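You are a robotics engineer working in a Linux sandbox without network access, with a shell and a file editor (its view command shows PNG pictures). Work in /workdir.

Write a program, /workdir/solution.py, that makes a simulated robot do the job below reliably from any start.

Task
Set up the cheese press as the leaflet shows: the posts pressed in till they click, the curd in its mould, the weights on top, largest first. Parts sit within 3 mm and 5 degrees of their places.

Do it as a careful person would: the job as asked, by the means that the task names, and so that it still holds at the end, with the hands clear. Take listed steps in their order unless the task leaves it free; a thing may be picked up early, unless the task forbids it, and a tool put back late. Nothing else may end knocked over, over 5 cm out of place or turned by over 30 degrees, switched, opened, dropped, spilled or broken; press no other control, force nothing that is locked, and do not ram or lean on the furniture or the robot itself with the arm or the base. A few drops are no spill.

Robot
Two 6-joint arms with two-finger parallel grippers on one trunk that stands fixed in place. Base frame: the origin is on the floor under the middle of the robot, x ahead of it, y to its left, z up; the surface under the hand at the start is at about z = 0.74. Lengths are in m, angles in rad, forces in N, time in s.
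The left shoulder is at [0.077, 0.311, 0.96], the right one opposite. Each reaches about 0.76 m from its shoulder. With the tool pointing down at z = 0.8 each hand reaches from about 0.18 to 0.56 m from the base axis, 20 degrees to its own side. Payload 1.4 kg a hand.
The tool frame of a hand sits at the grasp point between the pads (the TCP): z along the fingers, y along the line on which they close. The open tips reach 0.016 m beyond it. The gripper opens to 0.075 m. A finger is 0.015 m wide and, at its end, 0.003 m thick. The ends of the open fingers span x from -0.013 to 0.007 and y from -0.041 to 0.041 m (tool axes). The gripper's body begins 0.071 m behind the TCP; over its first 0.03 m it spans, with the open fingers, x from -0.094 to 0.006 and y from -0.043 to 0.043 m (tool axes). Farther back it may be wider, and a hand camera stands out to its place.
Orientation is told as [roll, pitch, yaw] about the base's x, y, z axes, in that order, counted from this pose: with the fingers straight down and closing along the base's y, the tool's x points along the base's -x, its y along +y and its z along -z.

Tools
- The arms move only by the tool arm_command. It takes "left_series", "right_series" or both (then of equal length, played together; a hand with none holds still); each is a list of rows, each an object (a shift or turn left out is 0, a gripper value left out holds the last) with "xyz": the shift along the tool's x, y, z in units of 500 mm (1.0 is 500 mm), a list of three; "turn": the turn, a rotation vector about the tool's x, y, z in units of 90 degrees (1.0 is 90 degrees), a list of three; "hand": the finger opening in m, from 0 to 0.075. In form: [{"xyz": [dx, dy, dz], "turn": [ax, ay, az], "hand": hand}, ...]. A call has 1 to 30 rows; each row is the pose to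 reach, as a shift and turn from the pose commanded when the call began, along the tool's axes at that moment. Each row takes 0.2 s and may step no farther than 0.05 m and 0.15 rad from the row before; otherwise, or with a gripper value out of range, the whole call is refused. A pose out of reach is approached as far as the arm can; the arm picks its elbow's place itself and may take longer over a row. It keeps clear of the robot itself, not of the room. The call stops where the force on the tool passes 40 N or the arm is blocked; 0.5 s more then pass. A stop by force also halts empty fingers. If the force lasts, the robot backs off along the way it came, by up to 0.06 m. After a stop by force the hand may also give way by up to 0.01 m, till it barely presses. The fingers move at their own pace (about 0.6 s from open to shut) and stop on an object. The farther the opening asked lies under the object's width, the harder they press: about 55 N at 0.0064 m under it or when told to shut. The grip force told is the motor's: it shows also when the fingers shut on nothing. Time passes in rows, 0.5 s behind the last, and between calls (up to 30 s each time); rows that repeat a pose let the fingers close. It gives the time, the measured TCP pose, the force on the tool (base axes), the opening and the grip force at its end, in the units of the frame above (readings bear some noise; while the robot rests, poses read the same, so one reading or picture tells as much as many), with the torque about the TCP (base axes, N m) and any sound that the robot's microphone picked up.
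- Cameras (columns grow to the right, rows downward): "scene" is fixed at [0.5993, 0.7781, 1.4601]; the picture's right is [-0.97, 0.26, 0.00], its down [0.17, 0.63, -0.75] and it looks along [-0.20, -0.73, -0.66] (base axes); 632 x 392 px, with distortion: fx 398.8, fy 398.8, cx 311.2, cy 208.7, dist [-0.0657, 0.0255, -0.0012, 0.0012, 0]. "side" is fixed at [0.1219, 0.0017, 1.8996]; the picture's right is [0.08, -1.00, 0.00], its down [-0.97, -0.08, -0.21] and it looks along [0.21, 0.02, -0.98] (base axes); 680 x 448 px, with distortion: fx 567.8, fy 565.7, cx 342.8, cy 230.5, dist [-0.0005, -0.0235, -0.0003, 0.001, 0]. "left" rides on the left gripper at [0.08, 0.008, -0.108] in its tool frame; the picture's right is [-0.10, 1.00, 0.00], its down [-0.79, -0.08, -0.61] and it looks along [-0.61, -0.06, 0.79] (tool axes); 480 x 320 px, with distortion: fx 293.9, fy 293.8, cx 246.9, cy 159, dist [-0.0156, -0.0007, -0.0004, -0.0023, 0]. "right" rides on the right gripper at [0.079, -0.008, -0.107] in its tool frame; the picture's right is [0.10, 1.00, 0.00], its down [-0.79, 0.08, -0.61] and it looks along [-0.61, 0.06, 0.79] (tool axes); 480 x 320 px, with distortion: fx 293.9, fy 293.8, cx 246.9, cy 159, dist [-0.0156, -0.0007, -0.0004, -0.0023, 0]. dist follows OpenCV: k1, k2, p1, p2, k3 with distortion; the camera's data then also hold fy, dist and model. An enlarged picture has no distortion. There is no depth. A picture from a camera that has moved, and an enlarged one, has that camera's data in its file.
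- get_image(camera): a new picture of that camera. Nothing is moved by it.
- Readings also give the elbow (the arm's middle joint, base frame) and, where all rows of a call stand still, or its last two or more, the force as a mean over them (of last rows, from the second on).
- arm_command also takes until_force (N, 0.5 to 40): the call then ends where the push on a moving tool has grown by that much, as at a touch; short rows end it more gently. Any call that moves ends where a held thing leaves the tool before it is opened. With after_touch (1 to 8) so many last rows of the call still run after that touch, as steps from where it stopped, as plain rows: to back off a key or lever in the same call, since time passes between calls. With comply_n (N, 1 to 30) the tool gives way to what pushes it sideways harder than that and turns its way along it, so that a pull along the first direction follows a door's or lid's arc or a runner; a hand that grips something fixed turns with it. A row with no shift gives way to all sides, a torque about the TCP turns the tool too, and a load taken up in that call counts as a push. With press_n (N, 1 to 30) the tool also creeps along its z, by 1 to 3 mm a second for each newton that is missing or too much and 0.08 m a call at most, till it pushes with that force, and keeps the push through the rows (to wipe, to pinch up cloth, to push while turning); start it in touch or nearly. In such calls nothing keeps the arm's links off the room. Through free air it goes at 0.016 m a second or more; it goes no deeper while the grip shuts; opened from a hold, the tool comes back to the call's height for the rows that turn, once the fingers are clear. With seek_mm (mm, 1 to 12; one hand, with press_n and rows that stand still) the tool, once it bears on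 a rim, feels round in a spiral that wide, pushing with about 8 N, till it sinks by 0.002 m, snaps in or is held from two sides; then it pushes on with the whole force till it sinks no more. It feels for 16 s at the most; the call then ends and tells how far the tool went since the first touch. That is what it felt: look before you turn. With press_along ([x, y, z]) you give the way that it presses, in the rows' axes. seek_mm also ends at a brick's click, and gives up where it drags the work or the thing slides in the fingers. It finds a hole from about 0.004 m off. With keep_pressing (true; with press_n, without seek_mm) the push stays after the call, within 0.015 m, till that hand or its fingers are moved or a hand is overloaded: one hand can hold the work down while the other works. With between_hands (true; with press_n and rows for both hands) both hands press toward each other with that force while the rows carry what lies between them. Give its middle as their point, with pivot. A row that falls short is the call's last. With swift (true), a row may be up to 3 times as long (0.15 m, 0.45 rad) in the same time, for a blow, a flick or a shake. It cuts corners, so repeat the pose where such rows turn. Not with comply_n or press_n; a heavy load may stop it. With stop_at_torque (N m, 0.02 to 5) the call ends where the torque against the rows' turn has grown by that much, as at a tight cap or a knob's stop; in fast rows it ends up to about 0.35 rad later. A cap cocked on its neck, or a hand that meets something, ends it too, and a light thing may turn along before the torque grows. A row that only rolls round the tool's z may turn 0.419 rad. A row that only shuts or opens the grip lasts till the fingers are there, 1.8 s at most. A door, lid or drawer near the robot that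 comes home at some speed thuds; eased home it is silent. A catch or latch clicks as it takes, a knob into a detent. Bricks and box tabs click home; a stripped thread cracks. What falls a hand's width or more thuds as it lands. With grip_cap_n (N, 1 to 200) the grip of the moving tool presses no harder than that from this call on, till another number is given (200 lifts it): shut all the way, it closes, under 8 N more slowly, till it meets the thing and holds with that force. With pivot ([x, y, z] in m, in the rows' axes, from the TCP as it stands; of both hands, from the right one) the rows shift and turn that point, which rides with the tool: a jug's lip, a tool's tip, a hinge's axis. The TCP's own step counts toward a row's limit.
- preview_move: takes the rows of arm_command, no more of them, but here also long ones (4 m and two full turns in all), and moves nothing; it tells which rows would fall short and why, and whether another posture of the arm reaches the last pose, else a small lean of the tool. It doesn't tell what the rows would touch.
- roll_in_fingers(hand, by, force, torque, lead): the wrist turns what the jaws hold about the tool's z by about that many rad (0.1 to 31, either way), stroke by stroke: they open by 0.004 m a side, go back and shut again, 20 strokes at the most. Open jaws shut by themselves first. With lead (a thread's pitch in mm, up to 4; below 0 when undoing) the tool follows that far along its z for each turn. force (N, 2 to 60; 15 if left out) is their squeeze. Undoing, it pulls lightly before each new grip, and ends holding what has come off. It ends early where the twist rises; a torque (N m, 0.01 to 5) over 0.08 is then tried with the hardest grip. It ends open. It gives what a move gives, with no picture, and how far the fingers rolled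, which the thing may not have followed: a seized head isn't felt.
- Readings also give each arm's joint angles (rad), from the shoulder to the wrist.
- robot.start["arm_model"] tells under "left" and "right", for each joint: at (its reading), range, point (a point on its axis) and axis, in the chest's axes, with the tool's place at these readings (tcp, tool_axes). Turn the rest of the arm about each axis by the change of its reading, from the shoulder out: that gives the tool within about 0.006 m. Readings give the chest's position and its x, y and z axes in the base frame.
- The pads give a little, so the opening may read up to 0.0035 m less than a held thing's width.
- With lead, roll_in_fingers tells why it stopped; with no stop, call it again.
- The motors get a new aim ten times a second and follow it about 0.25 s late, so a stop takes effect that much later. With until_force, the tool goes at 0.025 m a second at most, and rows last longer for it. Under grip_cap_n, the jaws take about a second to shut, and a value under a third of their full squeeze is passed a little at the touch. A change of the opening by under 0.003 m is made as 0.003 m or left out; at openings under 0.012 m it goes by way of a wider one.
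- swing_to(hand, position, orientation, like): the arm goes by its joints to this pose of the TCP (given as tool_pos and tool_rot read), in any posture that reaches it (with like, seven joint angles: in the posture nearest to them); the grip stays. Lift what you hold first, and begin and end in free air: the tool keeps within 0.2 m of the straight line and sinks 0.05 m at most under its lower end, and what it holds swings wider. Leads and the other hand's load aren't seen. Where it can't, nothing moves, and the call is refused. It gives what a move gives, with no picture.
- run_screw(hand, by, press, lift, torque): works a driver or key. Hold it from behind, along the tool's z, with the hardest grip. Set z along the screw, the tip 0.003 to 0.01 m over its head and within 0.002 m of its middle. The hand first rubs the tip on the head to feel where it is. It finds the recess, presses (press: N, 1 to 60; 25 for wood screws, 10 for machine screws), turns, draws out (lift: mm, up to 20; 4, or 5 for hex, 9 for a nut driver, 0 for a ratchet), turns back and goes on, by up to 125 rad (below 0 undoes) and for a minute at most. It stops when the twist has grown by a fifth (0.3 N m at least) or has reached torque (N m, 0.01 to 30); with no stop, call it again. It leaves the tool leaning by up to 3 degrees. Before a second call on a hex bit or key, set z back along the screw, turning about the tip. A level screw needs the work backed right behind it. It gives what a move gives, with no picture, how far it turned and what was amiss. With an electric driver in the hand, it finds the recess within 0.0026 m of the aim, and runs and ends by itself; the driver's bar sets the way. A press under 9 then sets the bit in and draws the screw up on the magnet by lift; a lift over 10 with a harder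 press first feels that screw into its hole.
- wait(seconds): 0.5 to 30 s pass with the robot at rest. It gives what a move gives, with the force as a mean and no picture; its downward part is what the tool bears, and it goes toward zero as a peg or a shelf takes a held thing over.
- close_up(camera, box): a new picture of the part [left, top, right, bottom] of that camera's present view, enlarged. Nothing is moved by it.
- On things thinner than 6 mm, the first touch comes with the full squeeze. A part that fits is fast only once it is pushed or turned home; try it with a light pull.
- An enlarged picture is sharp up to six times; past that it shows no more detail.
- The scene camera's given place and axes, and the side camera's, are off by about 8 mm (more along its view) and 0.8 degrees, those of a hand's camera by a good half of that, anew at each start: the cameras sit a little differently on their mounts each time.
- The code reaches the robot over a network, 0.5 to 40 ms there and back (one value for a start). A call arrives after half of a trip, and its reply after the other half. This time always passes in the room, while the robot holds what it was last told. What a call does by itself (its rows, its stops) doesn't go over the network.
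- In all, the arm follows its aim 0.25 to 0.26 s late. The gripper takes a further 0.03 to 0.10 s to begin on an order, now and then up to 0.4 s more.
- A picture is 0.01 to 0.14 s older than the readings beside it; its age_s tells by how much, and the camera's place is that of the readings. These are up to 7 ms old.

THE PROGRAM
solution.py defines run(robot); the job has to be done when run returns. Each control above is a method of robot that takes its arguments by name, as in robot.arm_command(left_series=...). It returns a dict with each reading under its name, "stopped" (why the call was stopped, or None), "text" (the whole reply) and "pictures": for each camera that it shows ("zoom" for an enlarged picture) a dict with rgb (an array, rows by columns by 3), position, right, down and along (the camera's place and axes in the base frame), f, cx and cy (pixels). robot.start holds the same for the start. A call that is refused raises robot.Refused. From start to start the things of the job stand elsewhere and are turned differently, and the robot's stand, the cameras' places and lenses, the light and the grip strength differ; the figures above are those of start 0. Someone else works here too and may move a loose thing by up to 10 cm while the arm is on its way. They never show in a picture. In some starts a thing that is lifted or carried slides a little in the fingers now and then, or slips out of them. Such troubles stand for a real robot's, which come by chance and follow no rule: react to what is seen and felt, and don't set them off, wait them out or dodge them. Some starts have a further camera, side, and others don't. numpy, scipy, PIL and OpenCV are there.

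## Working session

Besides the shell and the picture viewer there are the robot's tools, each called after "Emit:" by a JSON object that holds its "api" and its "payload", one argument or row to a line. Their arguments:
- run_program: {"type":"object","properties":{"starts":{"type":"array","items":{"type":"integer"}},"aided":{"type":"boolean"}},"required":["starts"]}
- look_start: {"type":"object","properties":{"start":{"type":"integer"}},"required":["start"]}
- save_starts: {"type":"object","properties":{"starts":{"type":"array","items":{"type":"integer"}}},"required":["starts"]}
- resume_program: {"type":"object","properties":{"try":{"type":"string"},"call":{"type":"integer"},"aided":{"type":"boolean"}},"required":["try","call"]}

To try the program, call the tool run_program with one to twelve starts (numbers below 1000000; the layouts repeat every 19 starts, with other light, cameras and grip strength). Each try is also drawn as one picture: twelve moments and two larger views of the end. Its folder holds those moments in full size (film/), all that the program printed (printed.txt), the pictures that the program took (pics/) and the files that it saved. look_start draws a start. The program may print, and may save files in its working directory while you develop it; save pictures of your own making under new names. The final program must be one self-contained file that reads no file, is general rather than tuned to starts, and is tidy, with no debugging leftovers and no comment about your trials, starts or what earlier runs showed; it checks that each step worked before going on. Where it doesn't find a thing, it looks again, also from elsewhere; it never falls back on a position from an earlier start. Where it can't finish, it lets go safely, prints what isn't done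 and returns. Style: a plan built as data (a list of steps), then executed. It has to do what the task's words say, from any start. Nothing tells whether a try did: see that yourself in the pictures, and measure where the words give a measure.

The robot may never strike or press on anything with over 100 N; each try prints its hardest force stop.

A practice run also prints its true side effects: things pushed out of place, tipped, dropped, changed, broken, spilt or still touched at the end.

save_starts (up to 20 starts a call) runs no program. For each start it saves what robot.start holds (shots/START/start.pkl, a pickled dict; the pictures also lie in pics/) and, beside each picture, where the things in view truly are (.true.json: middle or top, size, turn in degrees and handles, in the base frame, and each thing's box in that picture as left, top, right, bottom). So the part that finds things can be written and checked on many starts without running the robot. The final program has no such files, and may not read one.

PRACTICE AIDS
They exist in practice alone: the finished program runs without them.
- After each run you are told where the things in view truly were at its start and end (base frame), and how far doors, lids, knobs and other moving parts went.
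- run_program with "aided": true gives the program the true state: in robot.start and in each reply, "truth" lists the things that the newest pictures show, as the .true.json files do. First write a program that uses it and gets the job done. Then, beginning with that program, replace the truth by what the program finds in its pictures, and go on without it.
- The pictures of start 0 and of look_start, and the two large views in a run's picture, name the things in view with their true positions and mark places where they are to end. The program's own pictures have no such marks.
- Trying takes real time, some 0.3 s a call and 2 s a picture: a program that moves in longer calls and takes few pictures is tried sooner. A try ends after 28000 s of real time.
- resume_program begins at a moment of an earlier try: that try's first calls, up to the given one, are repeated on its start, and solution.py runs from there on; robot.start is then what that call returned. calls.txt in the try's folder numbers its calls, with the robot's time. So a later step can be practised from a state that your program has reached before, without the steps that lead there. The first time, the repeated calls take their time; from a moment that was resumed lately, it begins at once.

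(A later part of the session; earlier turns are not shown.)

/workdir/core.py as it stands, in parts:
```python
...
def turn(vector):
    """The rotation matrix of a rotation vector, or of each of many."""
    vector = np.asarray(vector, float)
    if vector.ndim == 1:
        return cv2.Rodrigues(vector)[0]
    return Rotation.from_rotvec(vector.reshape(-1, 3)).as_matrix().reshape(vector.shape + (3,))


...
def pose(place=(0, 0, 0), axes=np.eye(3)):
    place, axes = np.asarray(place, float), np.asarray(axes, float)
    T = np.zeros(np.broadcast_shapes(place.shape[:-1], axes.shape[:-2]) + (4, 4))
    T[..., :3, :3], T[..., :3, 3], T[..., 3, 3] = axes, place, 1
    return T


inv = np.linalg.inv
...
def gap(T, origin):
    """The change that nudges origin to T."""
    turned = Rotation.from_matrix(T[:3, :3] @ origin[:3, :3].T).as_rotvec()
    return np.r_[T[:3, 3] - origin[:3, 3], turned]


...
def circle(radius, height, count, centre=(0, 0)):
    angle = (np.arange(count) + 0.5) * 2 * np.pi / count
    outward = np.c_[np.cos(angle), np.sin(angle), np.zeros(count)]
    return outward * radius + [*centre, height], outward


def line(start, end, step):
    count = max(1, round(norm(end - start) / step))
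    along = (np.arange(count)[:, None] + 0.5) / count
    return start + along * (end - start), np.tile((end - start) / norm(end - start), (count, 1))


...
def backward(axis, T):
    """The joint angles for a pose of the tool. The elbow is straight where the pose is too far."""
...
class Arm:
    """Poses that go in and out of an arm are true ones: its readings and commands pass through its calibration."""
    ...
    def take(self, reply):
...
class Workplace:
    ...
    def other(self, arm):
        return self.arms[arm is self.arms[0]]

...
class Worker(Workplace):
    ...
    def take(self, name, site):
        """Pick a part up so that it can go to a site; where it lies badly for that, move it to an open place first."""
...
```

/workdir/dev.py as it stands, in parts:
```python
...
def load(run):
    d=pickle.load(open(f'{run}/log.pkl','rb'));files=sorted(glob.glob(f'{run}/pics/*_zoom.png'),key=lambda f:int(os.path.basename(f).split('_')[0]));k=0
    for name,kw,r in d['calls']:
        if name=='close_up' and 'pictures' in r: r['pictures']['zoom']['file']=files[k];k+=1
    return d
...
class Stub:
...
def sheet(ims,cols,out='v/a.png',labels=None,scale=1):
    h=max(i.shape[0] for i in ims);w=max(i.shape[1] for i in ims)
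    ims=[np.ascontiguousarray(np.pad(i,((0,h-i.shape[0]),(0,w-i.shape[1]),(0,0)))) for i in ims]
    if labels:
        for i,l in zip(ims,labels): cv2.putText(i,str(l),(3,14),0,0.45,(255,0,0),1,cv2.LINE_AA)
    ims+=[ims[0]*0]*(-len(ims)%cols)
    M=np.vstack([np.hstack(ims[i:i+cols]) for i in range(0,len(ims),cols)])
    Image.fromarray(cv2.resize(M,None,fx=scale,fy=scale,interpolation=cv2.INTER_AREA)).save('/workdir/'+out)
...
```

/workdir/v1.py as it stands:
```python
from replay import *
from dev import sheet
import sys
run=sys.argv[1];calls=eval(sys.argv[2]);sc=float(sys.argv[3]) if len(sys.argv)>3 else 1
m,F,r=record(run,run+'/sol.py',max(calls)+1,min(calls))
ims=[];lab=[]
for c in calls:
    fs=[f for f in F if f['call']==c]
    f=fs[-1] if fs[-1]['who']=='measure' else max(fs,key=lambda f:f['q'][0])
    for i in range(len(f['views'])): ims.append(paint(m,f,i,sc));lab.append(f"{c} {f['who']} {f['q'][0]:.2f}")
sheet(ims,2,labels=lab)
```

```bash
cd /workdir && for s in 82 83 86 87 91 93 94; do echo == $s; grep -B5 -A3 "trouble" runs/017_start$s/notes.txt | grep -v "settled\|spot" | cut -c1-150 | head -34; done
```

```text
== 82
#352 meas 43/52 43/46 15/15 144/151 hand [ 1.1  1.2 -0.2] off [ 0.8  1.3 21.7] lean 0.1
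#355 meas 44/52 42/46 15/16 145/151 hand [ 0.1  0.4 -0.3] off [ 0.6  0.8 22.6] lean 0.1
#360 wiggled [ -8.    5.1 -13.6  22.9  35.1  -0.8]
#361 wiggled [ -9.9   6.7 -14.1  26.8  44.7  -3.6]
#361 trouble it is caught on the way down
#368 grip q 0.84 [ 3.6 -0.5 -3.9  0.3  3.2 -0.3] open 12.9
#368 meas 42/50 41/46 0/0 145/148 hand [-0.9 -0.6  0.1] off [-8.7  4.8 38.1] lean 4.3
#373 meas 41/50 38/47 6/6 144/151 hand [-0.4 -0.6  0.9] off [-0.1 -0.6 25.3] lean 0.6
#378 wiggled [-10.2   8.2 -14.5  32.5  37.    2.8]
#379 wiggled [-11.9   8.  -14.3  35.   41.3   1.1]
#379 trouble it is caught on the way down
#386 grip q 0.77 [ 5.2 -0.8 -6.8  0.2  7.3 -0.3] open 12.9
#386 meas 43/53 38/44 0/0 154/157 hand [ 0.1 -0.7  0.6] off [-10.    7.5  38.3] lean 8.9
--
#561 meas 45/53 37/42 95/103 95/95 hand [-0.8 -1.5  0.3] off [-1.3 -1.5 24.7] lean 0.2
#565 meas 50/53 39/43 94/100 94/96 hand [0.2 0.  0.1] off [-0.3  0.7 23.8] lean 0.5
#570 wiggled [-16.9   8.7 -15.3  32.2  61.7   3.7]
#571 wiggled [-17.2   8.8 -15.3  32.2  61.7   1.7]
#571 trouble it is caught on the way down
#579 grip q 0.82 [12.1 -0.7 -6.9  0.5 10.  -0.3] open 12.9
#579 meas 50/57 38/42 91/94 113/114 hand [-0.3  0.3  0. ] off [-15.9   8.2  44.5] lean 11.3
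== 83
#126 grasp left score 0.97 tilt 20 h 46
#137 closed 58.2 mm 14.4 N
   #138 {'stopped': 'stopped in row 6 (left hand): the held thing left the tool; the commanded pose is now the measured one'}
#138 trouble it slipped out of the left hand
#142 grasp left score 0.96 tilt 25 h 46
--
#349 meas 51/54 35/43 49/51 146/149 hand [ 0.8  0.5 -0.7] off [ 0.5  0.8 22.1] lean 0.1
#354 down [ 0.2 -0.1  0.8] F [-0.7  0.2  0.1]
#356 meas 30/38 21/29 45/47 138/141 hand [ 0.3 -0.9  0.2] off [-0.3 -0.1  2.2] lean 0.2
#360 insp 67/85 40/47 19/19 142/146 hand [-0.4  0.2 -1.2] off [-0.  -0.3 -6.1] lean 0.3
#360 trouble it does not sit as it should
#368 insp 90/99 61/73 140/147 119/124 hand [-1.  -1.   0.1] off [ 0.7 -0.2  0.9] lean 0.1
#368 ===== Press post 1
#369 grasp right score 0.99 tilt 15 h 80
== 86
#428 meas 50/51 31/40 95/101 104/111 hand [-0.5 -1.1 -0.1] off [-1.1 -0.5 22.4] lean 0.2
#433 meas 48/51 30/40 93/102 106/110 hand [-0.2 -0.2 -0.1] off [-0.2 -0.4 22.7] lean 0.2
#438 wiggled [ -2.5   2.2 -15.3  21.7  20.9   4. ]
#439 wiggled [ -2.    3.4 -15.3  18.2  21.2   5.1]
#439 trouble it is caught on the way down
#447 meas 46/50 40/43 94/94 129/132 hand [-0.3  1.   0.4] off [-1.1  0.9 40.3] lean 0.4
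#452 meas 48/51 36/46 97/102 122/126 hand [ 0.  -0.7  0.2] off [ 0.3 -0.1 21.8] lean 0.9
== 87
#539 meas 48/67 38/43 97/105 96/98 hand [-0.2 -1.3  0.4] off [-0.4 -0.4 21.4] lean 0.7
#543 down [ 0.2  0.6 -0.1] F [ 0.7 -1.2  1. ]
#545 grip q 0.71 [ -6.4   0.3 -23.6  -0.8   0.8   0.2] open 12.9
#545 meas 34/43 25/35 88/99 103/111 hand [-0.4 -0.2  0.1] off [-0.2  1.  24.4] lean 1.6
#545 trouble it does not go into its place
#553 grip q 0.76 [ 5.2  1.5 22.3 -0.7 -1.1  0.2] open 12.9
#553 meas 46/62 46/53 51/53 104/107 hand [0.1 0.5 0.2] off [-0.8  2.9 19.7] lean 0.8
== 91
#481 meas 50/55 37/42 80/84 104/106 hand [-0.2 -1.9 -0.1] off [ 0.  -1.8 22.1] lean 0.7
#486 meas 50/56 37/41 77/80 103/103 hand [ 0.2  0.6 -0.5] off [ 0.9  0.5 23.4] lean 0.1
#491 wiggled [-24.5   5.8 -12.9  20.4  86.6  -3.6]
#492 wiggled [-24.8   5.9 -13.   18.5  90.4  -4.8]
#492 trouble it is caught on the way down
#499 grip q 0.86 [ 19.2  -0.9 -12.4   0.4  16.2  -0.2] open 12.7
#499 meas 52/58 36/40 74/75 102/103 hand [ 0.1  1.1 -0.2] off [-28.3  11.6  41. ] lean 18.9
#505 meas 50/57 38/41 71/73 96/97 hand [0.  0.4 0.5] off [ 0.8  0.1 22.2] lean 0.8
#510 wiggled [-23.2   8.5 -14.5  31.6  82.7   1.7]
#511 wiggled [-25.8   9.6 -14.7  31.3  90.2  -0.2]
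#511 trouble it is caught on the way down
#518 grip q 0.87 [ 10.7  -0.2 -11.1   0.2  11.1  -0.1] open 12.7
#518 meas 49/51 37/42 67/68 135/136 hand [-0.4 -1.3 -0.3] off [-25.6   8.1  35.5] lean 14.3
== 93
#249 grasp left score 0.86 tilt -10 h 31
#259 closed 38.6 mm 21.5 N
   #263 {'right hand out of reach, approached as far as the arm can': 'row 8 (row 8: the arm would meet the other arm; short by 0.02 m and 0.087 rad)'
#263 trouble a pose was out of the right arm's reach
   #267 {'right hand out of reach, approached as far as the arm can': 'row 10 (row 10: the arm would meet the other arm; short by 0.015 m and 0.07 rad
#267 trouble a pose was out of the right arm's reach
#273 meas 111/124 42/47 130/145 204/215 28/45 33/41 hand [-2.4 -0.5 -0.6] off [ 0.7  2.6 41.1] lean 0.7
#278 meas 106/113 44/47 139/157 207/222 47/56 21/23 hand [-0.5 -0.6 -0.1] off [ 0.6  0.5 21.1] lean 0.2
== 94
#636 grasp right score 0.95 tilt 30 h 23
#645 closed 40.7 mm 58.5 N
   #646 {'stopped': 'stopped in row 6 (right hand): the held thing left the tool; the commanded pose is now the measured one'}
#646 trouble it slipped out of the right hand
#651 grasp right score 0.95 tilt 30 h 23
```

```bash
cd /workdir && cat dev.py | head -40; cat > t7.py <<'E'
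from dev import *
import sys
np.set_printoptions(precision=1,suppress=True,linewidth=220)
def track(run):
    d=pickle.load(open(run+'/log.pkl','rb'));A={s:Arm(Stub(d['start']),s) for s in('left','right')};aim={s:A[s].reading for s in A};out=[]
    for i,(n,kw,r) in enumerate(d['calls'],1):
        if n!='arm_command' or 'refused' in r: continue
        for s,a in A.items():
            before=backward(a.axis,a.reading);a.take(r)
            if s+'_series' in kw:
                rows=[aim[s]@pose(np.array(row.get('xyz',[0,0,0]))*.5,turn(np.array(row.get('turn',[0.,0,0]))*np.pi/2)) for row in kw[s+'_series']]
                qs=backward(a.axis,np.array([aim[s]]+rows));aim[s]=rows[-1]
                bad=r['stopped'] or any('out of reach' in k for k in r)
                out.append(dict(i=i,side=s,qs=qs,q0=before,q=backward(a.axis,a.reading),bad=bad,F=np.r_[r[s+'_force'],r[s+'_wrist_torque']],open=a.opening,ff=r[s+'_finger_force'],axis=a.axis,t=r['t']))
                if bad: aim[s]=a.reading
    return out
if __name__=='__main__':
    lo,hi=int(sys.argv[2]),int(sys.argv[3])
    for o in track(sys.argv[1]):
        if lo<=o['i']<=hi: print(o['i'],o['side'][0],'%2d'%(len(o['qs'])-1),'cmd',((o['qs'][-1]-o['qs'][0])*1e3).round().astype(int),'moved',((o['q']-o['q0'])*1e3).round().astype(int),'lag',((o['qs'][-1]-o['q'])*1e3).round().astype(int),'F',o['F'][:3])
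E
OMP_NUM_THREADS=1 python t7.py runs/017_start79 470 537
```

```text
import pickle,glob,os,numpy as np
from PIL import Image
from core import *
np.set_printoptions(precision=2,suppress=True,linewidth=190)
def load(run):
    d=pickle.load(open(f'{run}/log.pkl','rb'));files=sorted(glob.glob(f'{run}/pics/*_zoom.png'),key=lambda f:int(os.path.basename(f).split('_')[0]));k=0
    for name,kw,r in d['calls']:
        if name=='close_up' and 'pictures' in r: r['pictures']['zoom']['file']=files[k];k+=1
    return d
def picture(r):
    p=dict(r['pictures']['zoom']);p['rgb']=np.array(Image.open(p['file']).convert('RGB'));return p
class Stub:
    def __init__(s,start): s.start=start
def views_of(d):
    arms={s:Arm(Stub(d['start']),s) for s in('left','right')};out={s:[] for s in arms}
    for name,kw,r in d['calls']:
        if name=='close_up':
            a=arms[kw['camera']];v=View(picture(r));v.joints=backward(a.axis,v.pose@inv(a.told_mount));v.hand=a.hand.shape;out[a.side].append(a.locate(v))
        elif 'left_tool_pos' in r:
            for a in arms.values(): a.take(r)
    return arms,out
def draw(view,things,others=(),scale=1,color=(255,0,255)):
    im=cv2.resize(view.rgb,None,fx=scale,fy=scale,interpolation=cv2.INTER_CUBIC)
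    for t in things:
        for p in outline(t,view,list(others)+list(things))[1]: cv2.circle(im,tuple(np.round(((p+0.5)*scale-0.5)*16).astype(int).tolist()),12,color,-1,cv2.LINE_AA,4)
    return im
def sheet(ims,cols,out='v/a.png',labels=None,scale=1):
    h=max(i.shape[0] for i in ims);w=max(i.shape[1] for i in ims)
    ims=[np.ascontiguousarray(np.pad(i,((0,h-i.shape[0]),(0,w-i.shape[1]),(0,0)))) for i in ims]
    if labels:
        for i,l in zip(ims,labels): cv2.putText(i,str(l),(3,14),0,0.45,(255,0,0),1,cv2.LINE_AA)
    ims+=[ims[0]*0]*(-len(ims)%cols)
    M=np.vstack([np.hstack(ims[i:i+cols]) for i in range(0,len(ims),cols)])
    Image.fromarray(cv2.resize(M,None,fx=scale,fy=scale,interpolation=cv2.INTER_AREA)).save('/workdir/'+out)
def true_thing(start,name,i=0):
    return [t for t in start['truth'] if name in t['name']][i]
def calibrated(run,cal=pickle.load(open('/workdir/cal.pkl','rb'))):
    d=load(run);arms,V=views_of(d);S,A,base=cal[run]
    for k,a in arms.items():
        a.errors,a.mount,a.stand=A[k]
470 l  4 cmd [0 0 0 0 0 0] moved [-4  1  4 -5  2  2] lag [ 1 -1  8  0 -4  0] F [-0.9  0.3  0.3]
471 l  5 cmd [  -1  -59 -120  172    4   -1] moved [   1  -42 -114  174   -1   -1] lag [ -1 -18   2  -3   1   1] F [-5.8  0.9 -1.4]
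472 l  3 cmd [  0  -1 -31  24   0   0] moved [ -1  -2 -37  29  -2   1] lag [  0 -17   9  -8   3   0] F [ 5.6 -0.2 -0.8]
474 l 30 cmd [-943  102 -330  181    3   47] moved [-940   99 -340  184    5   43] lag [ -3 -13  18 -11   1   3] F [ 1.8 -2.6 -0.5]
475 l  4 cmd [  -1   43  100 -142    0    1] moved [  -3   35  102 -140    1    1] lag [ -2  -5  16 -13   0   3] F [0.1 1.2 0.2]
476 r 18 cmd [ 284 -513  593 -143  525 1444] moved [ 283 -514  598 -152  520 1435] lag [ 0 -4  4  4  7  8] F [-0.2 -0.9  0.6]
479 l  4 cmd [  4  -2  75 -84  -9   0] moved [  1   0  81 -88  -1   2] lag [ 1 -8 10 -8 -8  1] F [ 0.6 -1.6  0.3]
480 l  3 cmd [ -2  -4  22 -17   1   2] moved [  0   1  24 -18   0   0] lag [ -1 -13   7  -7  -7   3] F [ 0.8 -2.1 -0.2]
481 l  3 cmd [ -2   2 -12   9   0   2] moved [ 0  0 -8  8  0  0] lag [ -2 -10   2  -6  -7   5] F [ 2.5 -5.2 -1. ]
482 l  3 cmd [-2  3 -6  3  0  2] moved [-3  1 -3  1  0  1] lag [-1 -8  0 -4 -7  6] F [ 0.3  1.6 -1.6]
485 l  3 cmd [  0  -5  39 -39  -1  -2] moved [  1  -1  25 -30  -9   1] lag [ -3 -13  14 -13   0   3] F [ 1.  -0.9 -0.8]
486 l  3 cmd [ 2 -3 12 -9 -1 -2] moved [-2 -2  5 -4  6  1] lag [  1 -14  21 -18  -7   0] F [ 0.6  0.  -1.9]
487 l  3 cmd [ -1  12  29 -41   0   1] moved [  2   4  33 -39   1  -1] lag [ -1  -6  17 -21  -7   1] F [ 0.6 -0.8  0.1]
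488 l  3 cmd [ 0  3  5 -8  0  0] moved [ 1  1  6 -6  0 -1] lag [ -2  -4  17 -22  -7   2] F [-0.1  0.5  0.2]
489 l  3 cmd [ -1   4   8 -12   0   1] moved [ -1   0  16 -18   0   1] lag [ -3  -1   9 -16  -7   3] F [ 0.1 -0.3 -0.7]
492 l  6 cmd [   5  -37 -182  227    6   -5] moved [   2  -29 -159  202    1   -1] lag [  1 -10 -14   8  -2  -1] F [ 2.4 -2.4 -2. ]
493 r  4 cmd [0 0 0 0 0 0] moved [-2 -1  1  0  4  6] lag [ 1 -3  2  4  3  2] F [-0.1 -0.9  0.3]
494 r  7 cmd [  -6   11 -245  232   -2    3] moved [  -6    9 -239  237    1    5] lag [ 1 -1 -3  0 -1  0] F [-0.9  1.5 -1.5]
495 r 18 cmd [ -280   509  -338  -101  -518 -1445] moved [ -276   509  -340  -101  -512 -1442] lag [-2 -1 -2  0 -6 -2] F [ 1.4 -1.   1.3]
496 l 21 cmd [    8   303  -395   563  -252 -2096] moved [    5   289  -400   551  -245 -2073] lag [  2   5 -10  21  -9 -25] F [-5.2 10.6 -0.8]
497 r 18 cmd [  89 -579  700 -119  613 1570] moved [  83 -577  696 -118  607 1570] lag [ 4 -3  2 -1  0 -2] F [ 1.9 -1.4  0.9]
500 l  3 cmd [ -2 -12   3   0  16   0] moved [-3  3 -8  4  3 -3] lag [  3  -5  -6  24   2 -23] F [ 4.7 -7.5 -1.9]
501 l  3 cmd [ 2 -8  3  0  2  0] moved [ 4 -5  6 -5  1  0] lag [  2  -8  -9  29   3 -23] F [-2.4  4.6 -1.2]
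502 l  3 cmd [-1 -5  1  0  1  0] moved [-3 -3 -3  5  1  0] lag [  3 -10  -5  24   3 -23] F [ 3.4 -8.1 -0.8]
503 l  3 cmd [ 1 -4  5  0  0  0] moved [ 5 -3  7  2 -1 -2] lag [ -1 -11  -7  22   5 -22] F [-4.1  6.9 -2.2]
504 l  3 cmd [-3  1 -6  0  1  0] moved [-6 -6 -9 -7  2  2] lag [  2  -4  -4  29   4 -23] F [-1.5  4.5 -1.8]
505 l  3 cmd [ 2 -2 17  0  1  0] moved [ 4 -7 26  7 -2 -1] lag [  0   1 -13  22   7 -23] F [ 3.1 -8.7 -1.1]
508 l  3 cmd [-8 -3 -3  0 22  0] moved [ -7  -1 -14  -1  29   0] lag [ -1   0  -2  23  -1 -23] F [ 3.8 -7.4 -0.9]
509 l  3 cmd [-2  6 -2  0 -4  0] moved [-1  3  4  1 -2  0] lag [ -2   3  -9  22  -3 -23] F [-0.5  2.3 -0.9]
510 l  3 cmd [ -1   8 -14   0  -3   0] moved [ -2  16 -32  -2   1   0] lag [ -1  -4   9  24  -7 -23] F [-0.8  3.  -1.3]
511 l  3 cmd [  0 -13  29   0  -3   0] moved [ -1 -10  40   3  -4   1] lag [  0  -8  -1  21  -6 -23] F [ 3.2 -6.1  0.2]
512 l  3 cmd [  1  13 -39   0  -1   0] moved [  0   7 -31  -5  -2   0] lag [  1  -2  -9  27  -5 -23] F [ 4.5 -8.5 -0.9]
513 l  3 cmd [  1 -11  21   0   1   0] moved [ 1 -3 15  3  0  1] lag [  1  -9  -3  24  -3 -24] F [ 3.1 -4.8 -0.8]
516 l  3 cmd [-2 -9 18  0 -1  0] moved [ 0 -8 20  3  0 -1] lag [  0 -10  -6  21  -4 -23] F [ 1.  -3.  -0.8]
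517 l  3 cmd [ -1  10 -30   0   0   0] moved [ -1   0 -26  -4   0   0] lag [  0  -1 -10  25  -4 -23] F [-3.7  8.9 -2.7]
518 l  3 cmd [ 0 -6 22  0  1  0] moved [ 1 -3 18 -1 -4  0] lag [ -1  -4  -6  26   0 -23] F [ 0.4 -1.6 -1.3]
519 l  3 cmd [ 0  3 -7  0  3  0] moved [-1  0  7  0  2  0] lag [  0  -1 -20  26   0 -23] F [ 0.5 -1.3 -0.8]
520 l  3 cmd [  1   7 -21   0   1   0] moved [  0  10 -44   3   1  -1] lag [  1  -4   3  23   0 -22] F [-2.3  3.3 -1.4]
521 l  3 cmd [  0 -15  42   0   1   0] moved [  1 -12  54   6   0   0] lag [  0  -7  -8  17   1 -21] F [ 1.4 -2.4 -0.4]
524 l  3 cmd [ -1  37 -70   0   4   0] moved [ -1  25 -64 -11   4   2] lag [  0   5 -14  28   2 -23] F [-0.2  0.1 -0.3]
525 l  3 cmd [-1 -3 10  0  2  0] moved [-1  3 -2  0  3  1] lag [  0  -1  -2  28   1 -24] F [-2.1  4.3 -1.8]
526 l  3 cmd [ 0 -5 11  0  0  0] moved [ 1 -5 22  3  0 -1] lag [ -1  -1 -14  25   1 -24] F [ 4.8 -8.5 -0.3]
527 l  3 cmd [ -1   7 -23   0   0   0] moved [  0   6 -31  -7   0  -1] lag [ -1  -1  -5  32   1 -23] F [-2.   4.3 -1.8]
528 l  3 cmd [ 0 -8 24  0  0  0] moved [-1 -5 31  3  1  1] lag [  0  -3 -12  29   0 -24] F [ 0.9 -3.6  0.3]
529 l  3 cmd [  1   5 -19   0  -1   0] moved [  3   8 -28  -2  -3  -2] lag [ -2  -7  -4  31   2 -22] F [ 2.5 -5.8 -0.7]
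532 l  5 cmd [  7 -60 145   0 -15   0] moved [  2 -60 134  16  -8   2] lag [  3  -7   7  15  -4 -24] F [ 1.1 -0.5  2.7]
533 l  3 cmd [  4  27 -41   0  -6   0] moved [  3  16 -33  -3  -6  -1] lag [  4   4  -1  18  -4 -23] F [-0.1  2.7  0.7]
534 l  3 cmd [ 0  0 49  0  0  0] moved [ -1 -23  43 -29   0   1] lag [  5  27   5  47  -4 -23] F [ 4.5 -7.9  4.4]
535 l  3 cmd [ 2 30 -7  0  0  0] moved [  3  10 -15  10  -2  -2] lag [  4  46  13  37  -3 -22] F [ 1.6 -3.2  7.2]
536 l 18 cmd [0 0 0 0 0 0] moved [ 1  4 -7  3 -2  1] lag [  3  42  20  33  -1 -22] F [-0.7  1.   5.1]
537 l 18 cmd [0 0 0 0 0 0] moved [  1   3  -7 -22   0  -1] lag [  2  39  27  55  -1 -22] F [ 1.5 -4.5  6.2]
```

```bash
cd /workdir && OMP_NUM_THREADS=1 python t7.py runs/017_start91 474 512; OMP_NUM_THREADS=1 python t7.py runs/017_start82 345 379
```

```text
474 r 22 cmd [1284  400 -137 -712  460  753] moved [1286  387 -135 -708  452  736] lag [0 9 0 0 2 6] F [-1.3 -0.8 -0.7]
477 l  3 cmd [ -2  41  40 -81   6  -2] moved [  1  36  45 -83  -2  -1] lag [ -3 -21   0 -19  -3   2] F [-1.4  0.2  1.1]
478 l  3 cmd [  4  -1   7 -15  12 -11] moved [  2   4   4  -9   9 -13] lag [ -1 -26   4 -25  -1   3] F [-0.7  0.7  0. ]
479 l  3 cmd [ 2 -3  2 -5  5 -3] moved [ 1  0  1 -7  6 -3] lag [  0 -29   5 -23  -2   4] F [ 0.1 -0.6  0. ]
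482 l  3 cmd [11 -7  8 -6 -9 -1] moved [ 6 -3 10 -8 -2  1] lag [  4 -33   3 -21  -9   1] F [-0.5 -0.5 -3.4]
483 l  3 cmd [ 0 -4 -4  5  0  0] moved [ 2 -2  2  1  0  0] lag [  3 -35  -2 -18  -9   1] F [-0.6  0.4 -2.3]
484 l  3 cmd [-1 -3 -5  4  0  1] moved [ -3 -11   0  -1   1   0] lag [  5 -27  -7 -12 -10   2] F [-0.4 -0.3 -3.1]
487 l  3 cmd [ -3  15  18 -34   1   4] moved [ -1  11   8 -26   0   1] lag [  3 -23   2 -19  -9   5] F [0.6 0.2 0.3]
488 l  3 cmd [ -1  -2  18 -16   0   1] moved [  0  -4  10 -10   0   2] lag [  1 -21  10 -25  -8   4] F [ 0.7 -1.   2.8]
489 l  3 cmd [  0  29  25 -54   0   0] moved [ 2  3  4 -9 -1 -2] lag [ -1   6  32 -69  -8   6] F [-1.7  0.6 12.5]
490 l  3 cmd [ -3  22  29 -48   1   3] moved [   0    1   29 -108    6    0] lag [ -3  27  32  -9 -13   9] F [-2.1  0.7 14.5]
491 l 18 cmd [0 0 0 0 0 0] moved [-2  5 -6  5  7  2] lag [ -1  23  38 -14 -20   7] F [-1.3  1.2 14. ]
492 l 18 cmd [0 0 0 0 0 0] moved [-2 -2  3 -4  4  2] lag [  1  24  35 -10 -24   5] F [-0.8 -0.3 13.6]
493 l  7 cmd [  -2 -132 -183  266   24   -5] moved [  -2  -74 -145  272    5   -2] lag [  2 -34  -2 -16  -5   3] F [ 3.6 -0.5 -0.5]
494 r  6 cmd [  -2  -49 -185  227   -1   -3] moved [  -2  -32 -186  232    1    4] lag [-2 -9  0 -5 -1 -6] F [ 0.2 -0.8 -2.2]
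495 r 21 cmd [-1277  -349   311   493  -462  -753] moved [-1272  -354   313   478  -462  -757] lag [-7 -4 -2 10 -1 -2] F [-0.9 -0.2 -0.1]
496 l  3 cmd [  2  56  65 -30 -16   0] moved [  0  46  57 -26  -7   2] lag [  0 -21   6 -22 -12   2] F [-1.5  0.1 -1.1]
497 r 23 cmd [1218  556 -258 -681  621  978] moved [1208  546 -263 -659  618  973] lag [  2   6   4 -11   0   1] F [-0.9 -1.7 -0.6]
500 l 10 cmd [ -26 -149  348 -491   46    1] moved [ -23 -154  343 -486   39    0] lag [ -2 -17  10 -26  -5   3] F [ 1.3 -0.6  2.9]
501 l  3 cmd [ -3  -7  -1 -12  -2   3] moved [-2 -3  5 -6  2  2] lag [ -3 -20   4 -32  -8   4] F [-3.2  0.5 -0.7]
502 l  3 cmd [-2 -4 -5 -7 -3  2] moved [ 0 -5  1 -6 -5  1] lag [ -5 -20  -2 -33  -6   5] F [-1.9  0.6 -1.5]
503 l  3 cmd [-1 -1 -6 -1  0  1] moved [-5  2 -7 -4  4  1] lag [ -1 -23  -1 -30 -10   5] F [-0.6  1.1 -0.7]
506 l  3 cmd [ -4  19  26 -49   2  -1] moved [  0  15  14 -45  -8  -2] lag [ -4 -19  11 -34   0   6] F [-0.6  0.1  3.8]
507 l  3 cmd [  4  -7  21 -14  -3  -3] moved [ -2 -11  18 -21   0  -2] lag [  2 -16  14 -26  -3   5] F [ 1.9 -0.9  3. ]
508 l  3 cmd [  0  43  25 -68   0   0] moved [  0  20  15 -78   2   2] lag [  2   8  24 -16  -5   3] F [-4.   0.9 12.5]
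509 l  3 cmd [ 3 22 21 -2  1  0] moved [  2   4  16 -45   3  -2] lag [ 3 25 28 27 -8  5] F [-4.4  1.7 12.2]
510 l 18 cmd [0 0 0 0 0 0] moved [ 3  8 -5 -9 -3 -1] lag [ 0 17 33 35 -5  6] F [-3.3  0.6 11.3]
511 l 18 cmd [0 0 0 0 0 0] moved [ -3   6  -2 -11   6   2] lag [  3  11  35  46 -11   5] F [-0.1 -1.1  7.3]
512 l  7 cmd [  -5 -174 -178  261   12   -3] moved [  -3 -133 -139  334    4    1] lag [  1 -31  -4 -26  -3   0] F [ 0.7  0.7 -3.1]
345 l  3 cmd [-1  0 -7  7  0  0] moved [-1 -2  3 -1  0  0] lag [ -1  -5  -1 -13   2   1] F [-0.8  0.9 -0.3]
346 l  3 cmd [  1   2 -10   8   0   0] moved [  1   4 -11   9  -2  -1] lag [ -1  -7   0 -14   3   2] F [-2.6  1.6 -1.4]
349 l  3 cmd [ -4   7 -23  21   2   0] moved [-2 -3  3  0  0  0] lag [ -3   3 -26   7   5   2] F [-0.7  1.2 -1.2]
350 l  3 cmd [ -1   2 -11   9   1   1] moved [-2  2 -8  6  2  0] lag [ -2   4 -29   9   4   3] F [-1.7  2.   0.3]
353 l  3 cmd [-3 -4  8 -6  1  1] moved [-2  0 -6  6  1  1] lag [ -3  -1 -14  -2   4   2] F [ 0.8 -0.1 -0.1]
356 l  3 cmd [  0   7  17 -23  -1   2] moved [ -2   3   5 -13   3   1] lag [ -1   3  -3 -12  -1   3] F [ 0.6  0.5 -0.2]
357 l  3 cmd [  0  -5  27 -22   0   0] moved [  0  -3  22 -24  -2  -2] lag [ -1   1   2 -10   1   4] F [ 1.5 -2.2  0.8]
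358 l  3 cmd [  0  11  29 -40   0   0] moved [  0  -2  22 -46   1   1] lag [-2 14 10 -4  0  4] F [ 1.5 -1.2  1.8]
359 l  3 cmd [ 0  8 18 -2 -1  1] moved [  2  -7  18 -18  -1   1] lag [-3 29  9 12  0  4] F [ 4.8 -3.   4. ]
360 l 18 cmd [0 0 0 0 0 0] moved [ -1   8 -16  11   1   1] lag [-2 21 25  1 -1  3] F [ 1.2 -0.3  3.5]
361 l 18 cmd [0 0 0 0 0 0] moved [ -2  -1   5 -15   5   1] lag [ 0 21 19 16 -6  2] F [ 1.4 -0.4  4. ]
362 l  8 cmd [   2  -35 -231  210    5   -3] moved [   4   -9 -220  240   -4   -3] lag [ -3  -5   8 -14   3   2] F [ 6.2 -5.4  0.6]
363 r  6 cmd [  -2  -55 -171  226   -4   -1] moved [  -2  -44 -162  213   -2   -1] lag [ -1  -5 -13  11   2   1] F [ 2.6  0.7 -0.7]
364 r 17 cmd [-743 -386  317  528 -421 -690] moved [-744 -389  302  537 -416 -685] lag [ 0 -3  2  2 -3 -4] F [-0.4  0.4  0.7]
365 l  3 cmd [  1  12  87 -48  -7  -1] moved [  1   3 107 -57  -3   0] lag [  0   5 -14  -5  -2   1] F [ 3.5 -2.1 -1.1]
366 r 18 cmd [ 687  580 -360 -571  524  932] moved [ 681  570 -352 -572  519  924] lag [ 5  7 -6  2  3  3] F [-4.2 -0.8 -0.2]
369 l  7 cmd [   0  -57  216 -219    5   -4] moved [   0  -47  200 -212    3   -3] lag [ 0 -5 -3 -8 -1  0] F [ 2.3 -2.   0.6]
370 l  3 cmd [  0   6 -26  13   0   0] moved [  0   3 -21  14   0   0] lag [ 0 -2 -8 -9 -1  0] F [ 0.7  0.  -0.5]
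371 l  3 cmd [ 0  3 -9  2  0  0] moved [  0   6 -20  10   0   0] lag [ -1  -4   2 -18  -1   0] F [-3.5  2.4 -1.1]
374 l  3 cmd [  1   9  19 -29   0  -2] moved [ -1   2  21 -28   2   1] lag [  1   3   1 -18  -3  -3] F [-0.1  0.2 -0.4]
375 l  3 cmd [  1   1  15 -16   0   0] moved [ 0  5  0 -4  0  0] lag [  1  -1  16 -30  -3  -3] F [ 1.2 -1.5  1.5]
376 l  3 cmd [  0  15  21 -37   0   0] moved [ -1  -7  37 -63  -1  -1] lag [ 2 21  1 -4 -3 -1] F [-5.7  4.5  3.4]
377 l  3 cmd [  2   2  34 -21  -1  -1] moved [  3  -7  33 -52  -8   1] lag [ 1 31  2 28  3 -3] F [-4.5  3.   3.4]
378 l 18 cmd [0 0 0 0 0 0] moved [  1  10 -24  20  -1   0] lag [ 1 21 25  8  4 -3] F [ 0.7 -0.4  5.2]
379 l 18 cmd [0 0 0 0 0 0] moved [ 1  1  1 -8  0  0] lag [-1 20 24 16  3 -3] F [ 3.4 -3.   5.8]
```

```bash
cd /workdir && cat > t8.py <<'E'
import pickle
d=pickle.load(open('runs/017_start91/log.pkl','rb'))
for c in (485,486,487,489):
    n,kw,r=d['calls'][c-1]
    print(c,n,[k for k in r if not k.startswith(('left','right'))])
    for t in r.get('truth',[]):
        if 'post' in t['name'] or 'base' in t['name']: print('  ',t)
E
python t8.py; cat t5.py | head -30
```

```text
485 close_up ['stopped', 'text', '0.98 times; it has an f, cx and cy of its own', 'truth', 'pictures']
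   {'name': 'cheese press base', 'centre': [0.433, 0.112, 0.757], 'size': [0.21, 0.15, 0.035], 'yaw': 164.0, 'tilt': 0, 'foot_top_z': [0.74, 0.775]}
   {'name': 'press post', 'centre': [0.369, 0.185, 0.849], 'size': [0.014, 0.014, 0.139], 'yaw': -130.0, 'tilt': 1, 'foot_top_z': [0.779, 0.919]}
   {'name': 'press post', 'centre': [0.34, 0.085, 0.825], 'size': [0.014, 0.014, 0.139], 'yaw': -144.0, 'tilt': 0, 'foot_top_z': [0.755, 0.894]}
   {'name': 'press post', 'centre': [0.526, 0.138, 0.825], 'size': [0.014, 0.014, 0.139], 'yaw': -112.0, 'tilt': 0, 'foot_top_z': [0.755, 0.894]}
   {'name': 'press post', 'centre': [0.497, 0.038, 0.825], 'size': [0.014, 0.014, 0.139], 'yaw': -121.0, 'tilt': 0, 'foot_top_z': [0.755, 0.894]}
486 close_up ['stopped', 'text', '1.29 times; it has an f, cx and cy of its own', 'truth', 'pictures']
   {'name': 'cheese press base', 'centre': [0.433, 0.112, 0.757], 'size': [0.21, 0.15, 0.035], 'yaw': 164.0, 'tilt': 0, 'foot_top_z': [0.74, 0.775]}
   {'name': 'press post', 'centre': [0.369, 0.185, 0.849], 'size': [0.014, 0.014, 0.139], 'yaw': -130.0, 'tilt': 1, 'foot_top_z': [0.779, 0.919]}
   {'name': 'press post', 'centre': [0.34, 0.085, 0.825], 'size': [0.014, 0.014, 0.139], 'yaw': -144.0, 'tilt': 0, 'foot_top_z': [0.755, 0.894]}
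   {'name': 'press post', 'centre': [0.526, 0.138, 0.825], 'size': [0.014, 0.014, 0.139], 'yaw': -112.0, 'tilt': 0, 'foot_top_z': [0.755, 0.894]}
   {'name': 'press post', 'centre': [0.497, 0.038, 0.825], 'size': [0.014, 0.014, 0.139], 'yaw': -121.0, 'tilt': 0, 'foot_top_z': [0.755, 0.894]}
487 arm_command ['stopped', 'text', 't', 'chest position', 'chest axes', 'stops so far', 'truth', 'pictures']
   {'name': 'cheese press base', 'centre': [0.433, 0.112, 0.757], 'size': [0.21, 0.15, 0.035], 'yaw': 164.0, 'tilt': 0, 'foot_top_z': [0.74, 0.775]}
   {'name': 'press post', 'centre': [0.371, 0.184, 0.845], 'size': [0.014, 0.014, 0.139], 'yaw': -130.0, 'tilt': 2, 'foot_top_z': [0.776, 0.915]}
   {'name': 'press post', 'centre': [0.34, 0.085, 0.825], 'size': [0.014, 0.014, 0.139], 'yaw': -144.0, 'tilt': 0, 'foot_top_z': [0.755, 0.894]}
   {'name': 'press post', 'centre': [0.526, 0.138, 0.825], 'size': [0.014, 0.014, 0.139], 'yaw': -112.0, 'tilt': 0, 'foot_top_z': [0.755, 0.894]}
   {'name': 'press post', 'centre': [0.497, 0.038, 0.825], 'size': [0.014, 0.014, 0.139], 'yaw': -121.0, 'tilt': 0, 'foot_top_z': [0.755, 0.894]}
489 arm_command ['stopped', 'text', 't', 'chest position', 'chest axes', 'stops so far', 'truth', 'pictures']
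   {'name': 'cheese press base', 'centre': [0.433, 0.112, 0.757], 'size': [0.21, 0.15, 0.035], 'yaw': 164.0, 'tilt': 0, 'foot_top_z': [0.74, 0.775]}
   {'name': 'press post', 'centre': [0.371, 0.184, 0.844], 'size': [0.014, 0.014, 0.139], 'yaw': -130.0, 'tilt': 2, 'foot_top_z': [0.775, 0.914]}
   {'name': 'press post', 'centre': [0.34, 0.085, 0.825], 'size': [0.014, 0.014, 0.139], 'yaw': -144.0, 'tilt': 0, 'foot_top_z': [0.755, 0.894]}
   {'name': 'press post', 'centre': [0.526, 0.138, 0.825], 'size': [0.014, 0.014, 0.139], 'yaw': -112.0, 'tilt': 0, 'foot_top_z': [0.755, 0.894]}
   {'name': 'press post', 'centre': [0.497, 0.038, 0.825], 'size': [0.014, 0.014, 0.139], 'yaw': -121.0, 'tilt': 0, 'foot_top_z': [0.755, 0.894]}
from tplan import *
for s in (5,0):
    st=pickle.load(open(f'shots/{s}/start.pkl','rb'));a=Arm(Stub(st),'left');W=world(s);p=W['post0'];h=HOLDS[p.shape]
    for k in ('dish','mould','curd','follower','pusher'): W.pop(k)
    tools=h.tools(np.arange(-35,56,5)*DEG);obs=list(W.values())+[FLOOR,PLATFORM]
    t=rate(a,p.pose,tools,(0,.025,.055),h.opening*MM,obs,[FLOOR,p]).max(1).reshape(-1,3).T
    print((t*10).round().clip(-1,9).astype(int))
    T=p.pose@tools[3*11+1];b=hand_balls(32);d=POST.distance(apply(inv(p.pose),apply(T,b[:,:3])))-b[:,3];i=np.argsort(d+9*MM*(b[:,2]>-.03))[:3];print(b[i]*1e3,d[i]*1e3)
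```

```bash
cd /workdir && OMP_NUM_THREADS=1 python v1.py runs/017_start91 "[486,505]" 1.6
```

```text
post 4: it is caught on the way down
```

View /workdir/v/a.png

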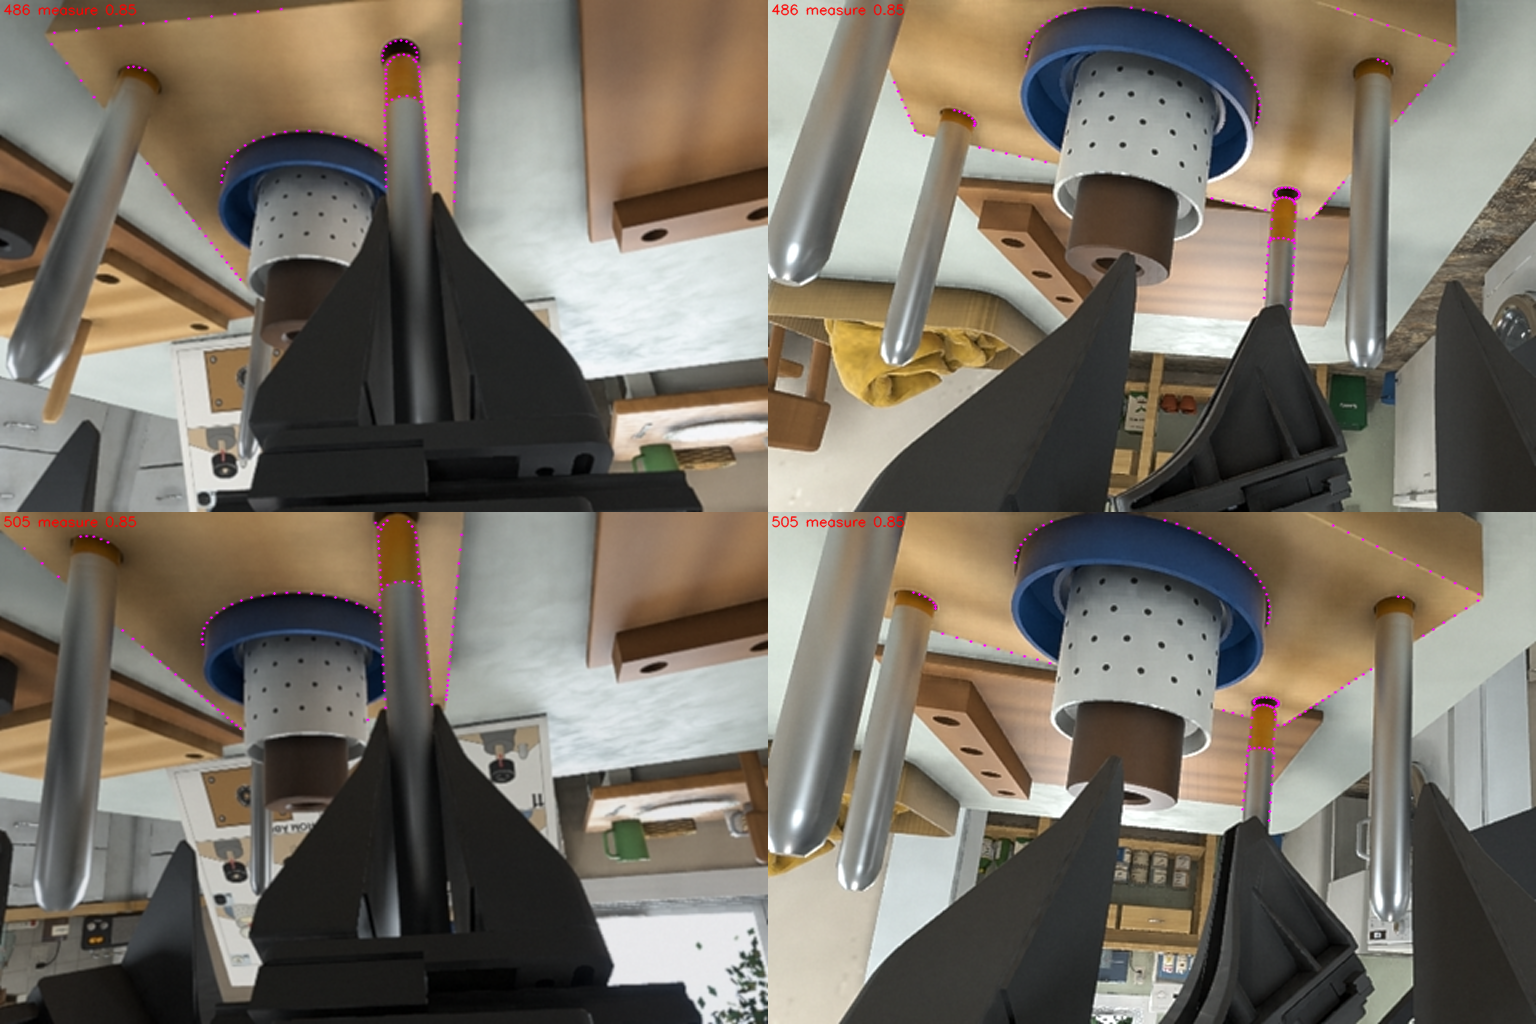

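```bash
cd /workdir && cat > t9.py <<'E'
from t7 import *
import glob
D=[]
for run in sorted(glob.glob('runs/017_*')):
    T=track(run)
    for o in T: o['run']=run
    D+=T
pickle.dump(D,open('moves.pkl','wb'));print(len(D))
E
OMP_NUM_THREADS=1 python t9.py; python -c "import matplotlib; print(matplotlib.__version__)"
```

```text
4137Traceback (most recent call last):
  File "<string>", line 1, in <module>
    import matplotlib; print(matplotlib.__version__)
    ^^^^^^^^^^^^^^^^^
ModuleNotFoundError: No module named 'matplotlib'
```

```bash
cd /workdir && cat > plot.py <<'E'
import numpy as np,cv2
def scatter(x,y,xr,yr,title='',size=(400,300),c=None):
    im=np.full((size[1],size[0],3),255,np.uint8)
    f=lambda a,b:(int((a-xr[0])/(xr[1]-xr[0])*size[0]),int((1-(b-yr[0])/(yr[1]-yr[0]))*size[1]))
    cv2.line(im,f(xr[0],0),f(xr[1],0),(180,180,180));cv2.line(im,f(0,yr[0]),f(0,yr[1]),(180,180,180))
    for i,(a,b) in enumerate(zip(x,y)):
        if xr[0]<a<xr[1] and yr[0]<b<yr[1]: cv2.circle(im,f(a,b),1,(0,0,200) if c is None else c[i],-1)
    cv2.putText(im,f'{title} x{xr} y{yr}',(3,12),0,.4,(0,0,0),1,cv2.LINE_AA);cv2.rectangle(im,(0,0),(size[0]-1,size[1]-1),(0,0,0));return im
E
cat > t10.py <<'E'
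from dev import *
from plot import *
D=pickle.load(open('moves.pkl','rb'))
D=[o for o in D if not o['bad'] and '79' not in o['run'] and len(o['qs'])==4 and abs(o['F'][2])<2.5]
print(len(D));ims=[]
cmd=np.array([o['qs'][-1]-o['qs'][0] for o in D])*1e3;mv=np.array([o['q']-o['q0'] for o in D])*1e3
lag0=np.array([o['qs'][0]-o['q0'] for o in D])*1e3;lag=np.array([o['qs'][-1]-o['q'] for o in D])*1e3
for j in range(6): ims.append(scatter(cmd[:,j],mv[:,j]-cmd[:,j],(-50,50),(-25,25),f'j{j} moved-cmd vs cmd'))
for j in range(6):
    A=np.c_[cmd,lag0,np.ones(len(D))];y=(mv-cmd)[:,j];k=np.abs(cmd).max(1)<60
    w=np.linalg.lstsq(A[k],y[k],rcond=None)[0];print(j,'sd',y[k].std().round(1),'->',(y-A@w)[k].std().round(1),w.round(2))
sheet(ims,3)
E
OMP_NUM_THREADS=1 python t10.py
```

```text
1294
0 sd 1.5 -> 1.3 [-0.21 -0.01  0.   -0.    0.08 -0.12  0.26  0.01  0.01  0.    0.    0.    0.11]
1 sd 4.3 -> 3.2 [-0.04 -0.21  0.15  0.09 -0.04 -0.05 -0.03  0.14 -0.04 -0.03 -0.06  0.05  0.65]
2 sd 7.1 -> 5.8 [ 0.04  0.26  0.11  0.21 -0.02  0.16 -0.01 -0.07  0.37 -0.08  0.01  0.02  0.01]
3 sd 5.7 -> 4.7 [-0.06 -0.28 -0.21 -0.31  0.01 -0.19 -0.    0.02 -0.24  0.11  0.02 -0.02 -0.14]
4 sd 2.2 -> 1.8 [ 0.04 -0.    0.01  0.01 -0.37  0.09 -0.09 -0.01 -0.   -0.01  0.07  0.06 -0.04]
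5 sd 1.8 -> 1.6 [-0.09 -0.01 -0.02 -0.02 -0.06 -0.23  0.05  0.   -0.01 -0.    0.03  0.21 -0.13]
```

View /workdir/v/a.png

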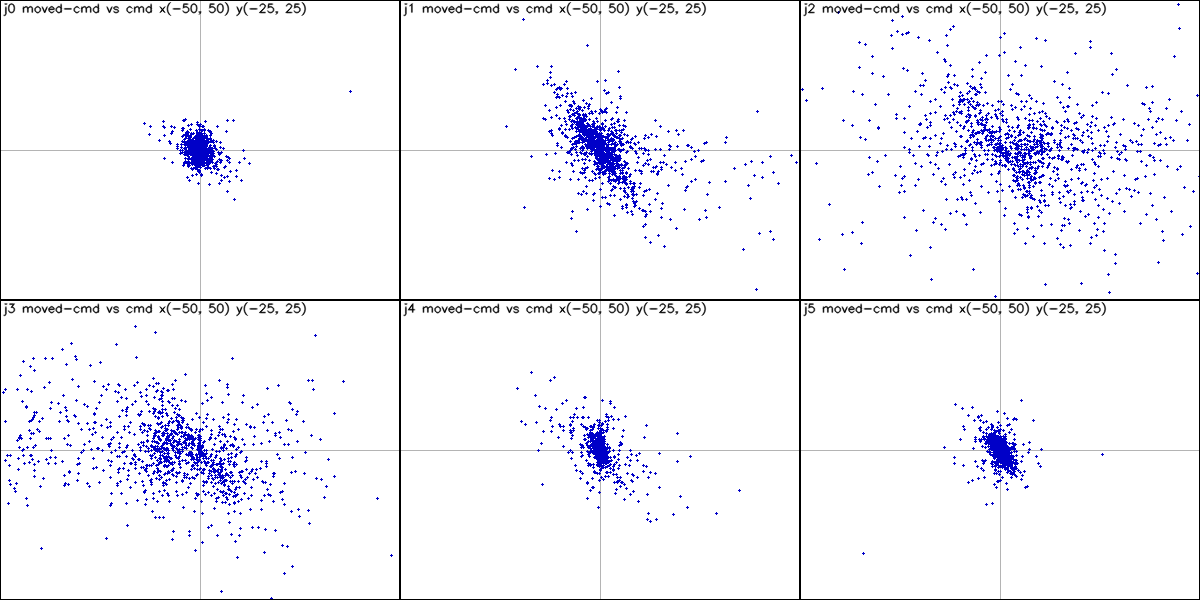

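```bash
cd /workdir && cat > t11.py <<'E'
from dev import *
import glob
out=[];other=[]
for run in sorted(glob.glob('runs/017_*'))[2:]:
    d=pickle.load(open(run+'/log.pkl','rb'));A={s:Arm(Stub(d['start']),s) for s in('left','right')};last=None;fresh={}
    for i,(n,kw,r) in enumerate(d['calls'],1):
        if n=='arm_command':
            mover='left' if 'left_series' in kw else 'right'
            for s,a in A.items():
                b=a.reading;a.take(r)
                if s!=mover and s==last: other.append(np.r_[backward(a.axis,a.reading)-backward(a.axis,b),gap(a.reading,b)[:3]])
            last=mover;fresh={mover:len(kw[mover+'_series'])}
        elif n=='close_up' and kw['camera'] in fresh:
            a=A[kw['camera']];p=r['pictures']['zoom'];T=pose(p['position'],Rotation.from_matrix(np.c_[p['right'],p['down'],p['along']]).as_matrix())@inv(a.told_mount)
            out.append(np.r_[backward(a.axis,T)-backward(a.axis,a.reading),gap(T,a.reading)[:3],fresh.pop(kw['camera'])/1e3])
out=np.array(out)*1e3;other=np.array(other)*1e3
for k in (out[:,-1]<=3,out[:,-1]>3): print(k.sum(),out[k].std(0),np.percentile(np.abs(out[k]),95,axis=0))
print(len(other),other.std(0),np.percentile(np.abs(other),95,axis=0))
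print(d['calls'][400][2]['text'])
E
OMP_NUM_THREADS=1 python t11.py
```

```text
461 [1.29 2.82 4.96 3.26 1.26 1.46 0.47 0.46 0.36 0.11] [ 2.27  5.55 10.82  6.99  2.69  2.62  0.97  0.87  0.76  3.  ]
958 [1.95 3.02 4.24 2.66 1.37 2.17 0.61 0.56 0.36 5.88] [ 4.29  6.44  8.15  5.41  2.71  4.58  1.33  1.22  0.8  22.  ]
508 [1.08 1.12 1.95 1.61 0.97 1.04 0.28 0.28 0.39] [2.63 2.34 3.84 3.09 2.18 2.15 0.6  0.7  0.7 ]
t: 556.4
left_tool_pos: [0.2438, 0.4308, 0.9795]
left_tool_rot: [-0.028, -0.04, 0.609]
left_force: [0.5, 1.3, 1.1]
left_mean force: [0.72, 0.34, 0.47]
left_wrist_torque: [-0.02, -0.01, -0.01]
left_gripper_width: 0.0256
left_finger_force: 0.1
left_joint angles: [-0.635, -0.045, 0.0, 1.868, 1.281, 1.541, -0.024]
left_elbow: [0.0659, 0.3048, 1.224]
right_tool_pos: [0.3439, -0.2263, 0.8573]
right_tool_rot: [0.049, -0.789, 1.026]
right_force: [1.0, 0.6, -1.0]
right_mean force: [0.54, 0.13, -0.31]
right_wrist_torque: [0.0, 0.0, -0.02]
right_gripper_width: 0.0317
right_finger_force: 0.2
right_joint angles: [-0.021, -0.023, 0.0, 2.475, 0.274, 0.878, -0.916]
right_elbow: [0.074, -0.3002, 1.2238]
right joints allow a turn about the tool's z of: [3.142, -1.047]
chest position: [0.0, -0.0001, 0.96]
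chest axes: [[1.0, 0.0, 0.0], [0.0, 1.0, 0.0], [0.0, 0.0, 1.0]]
```

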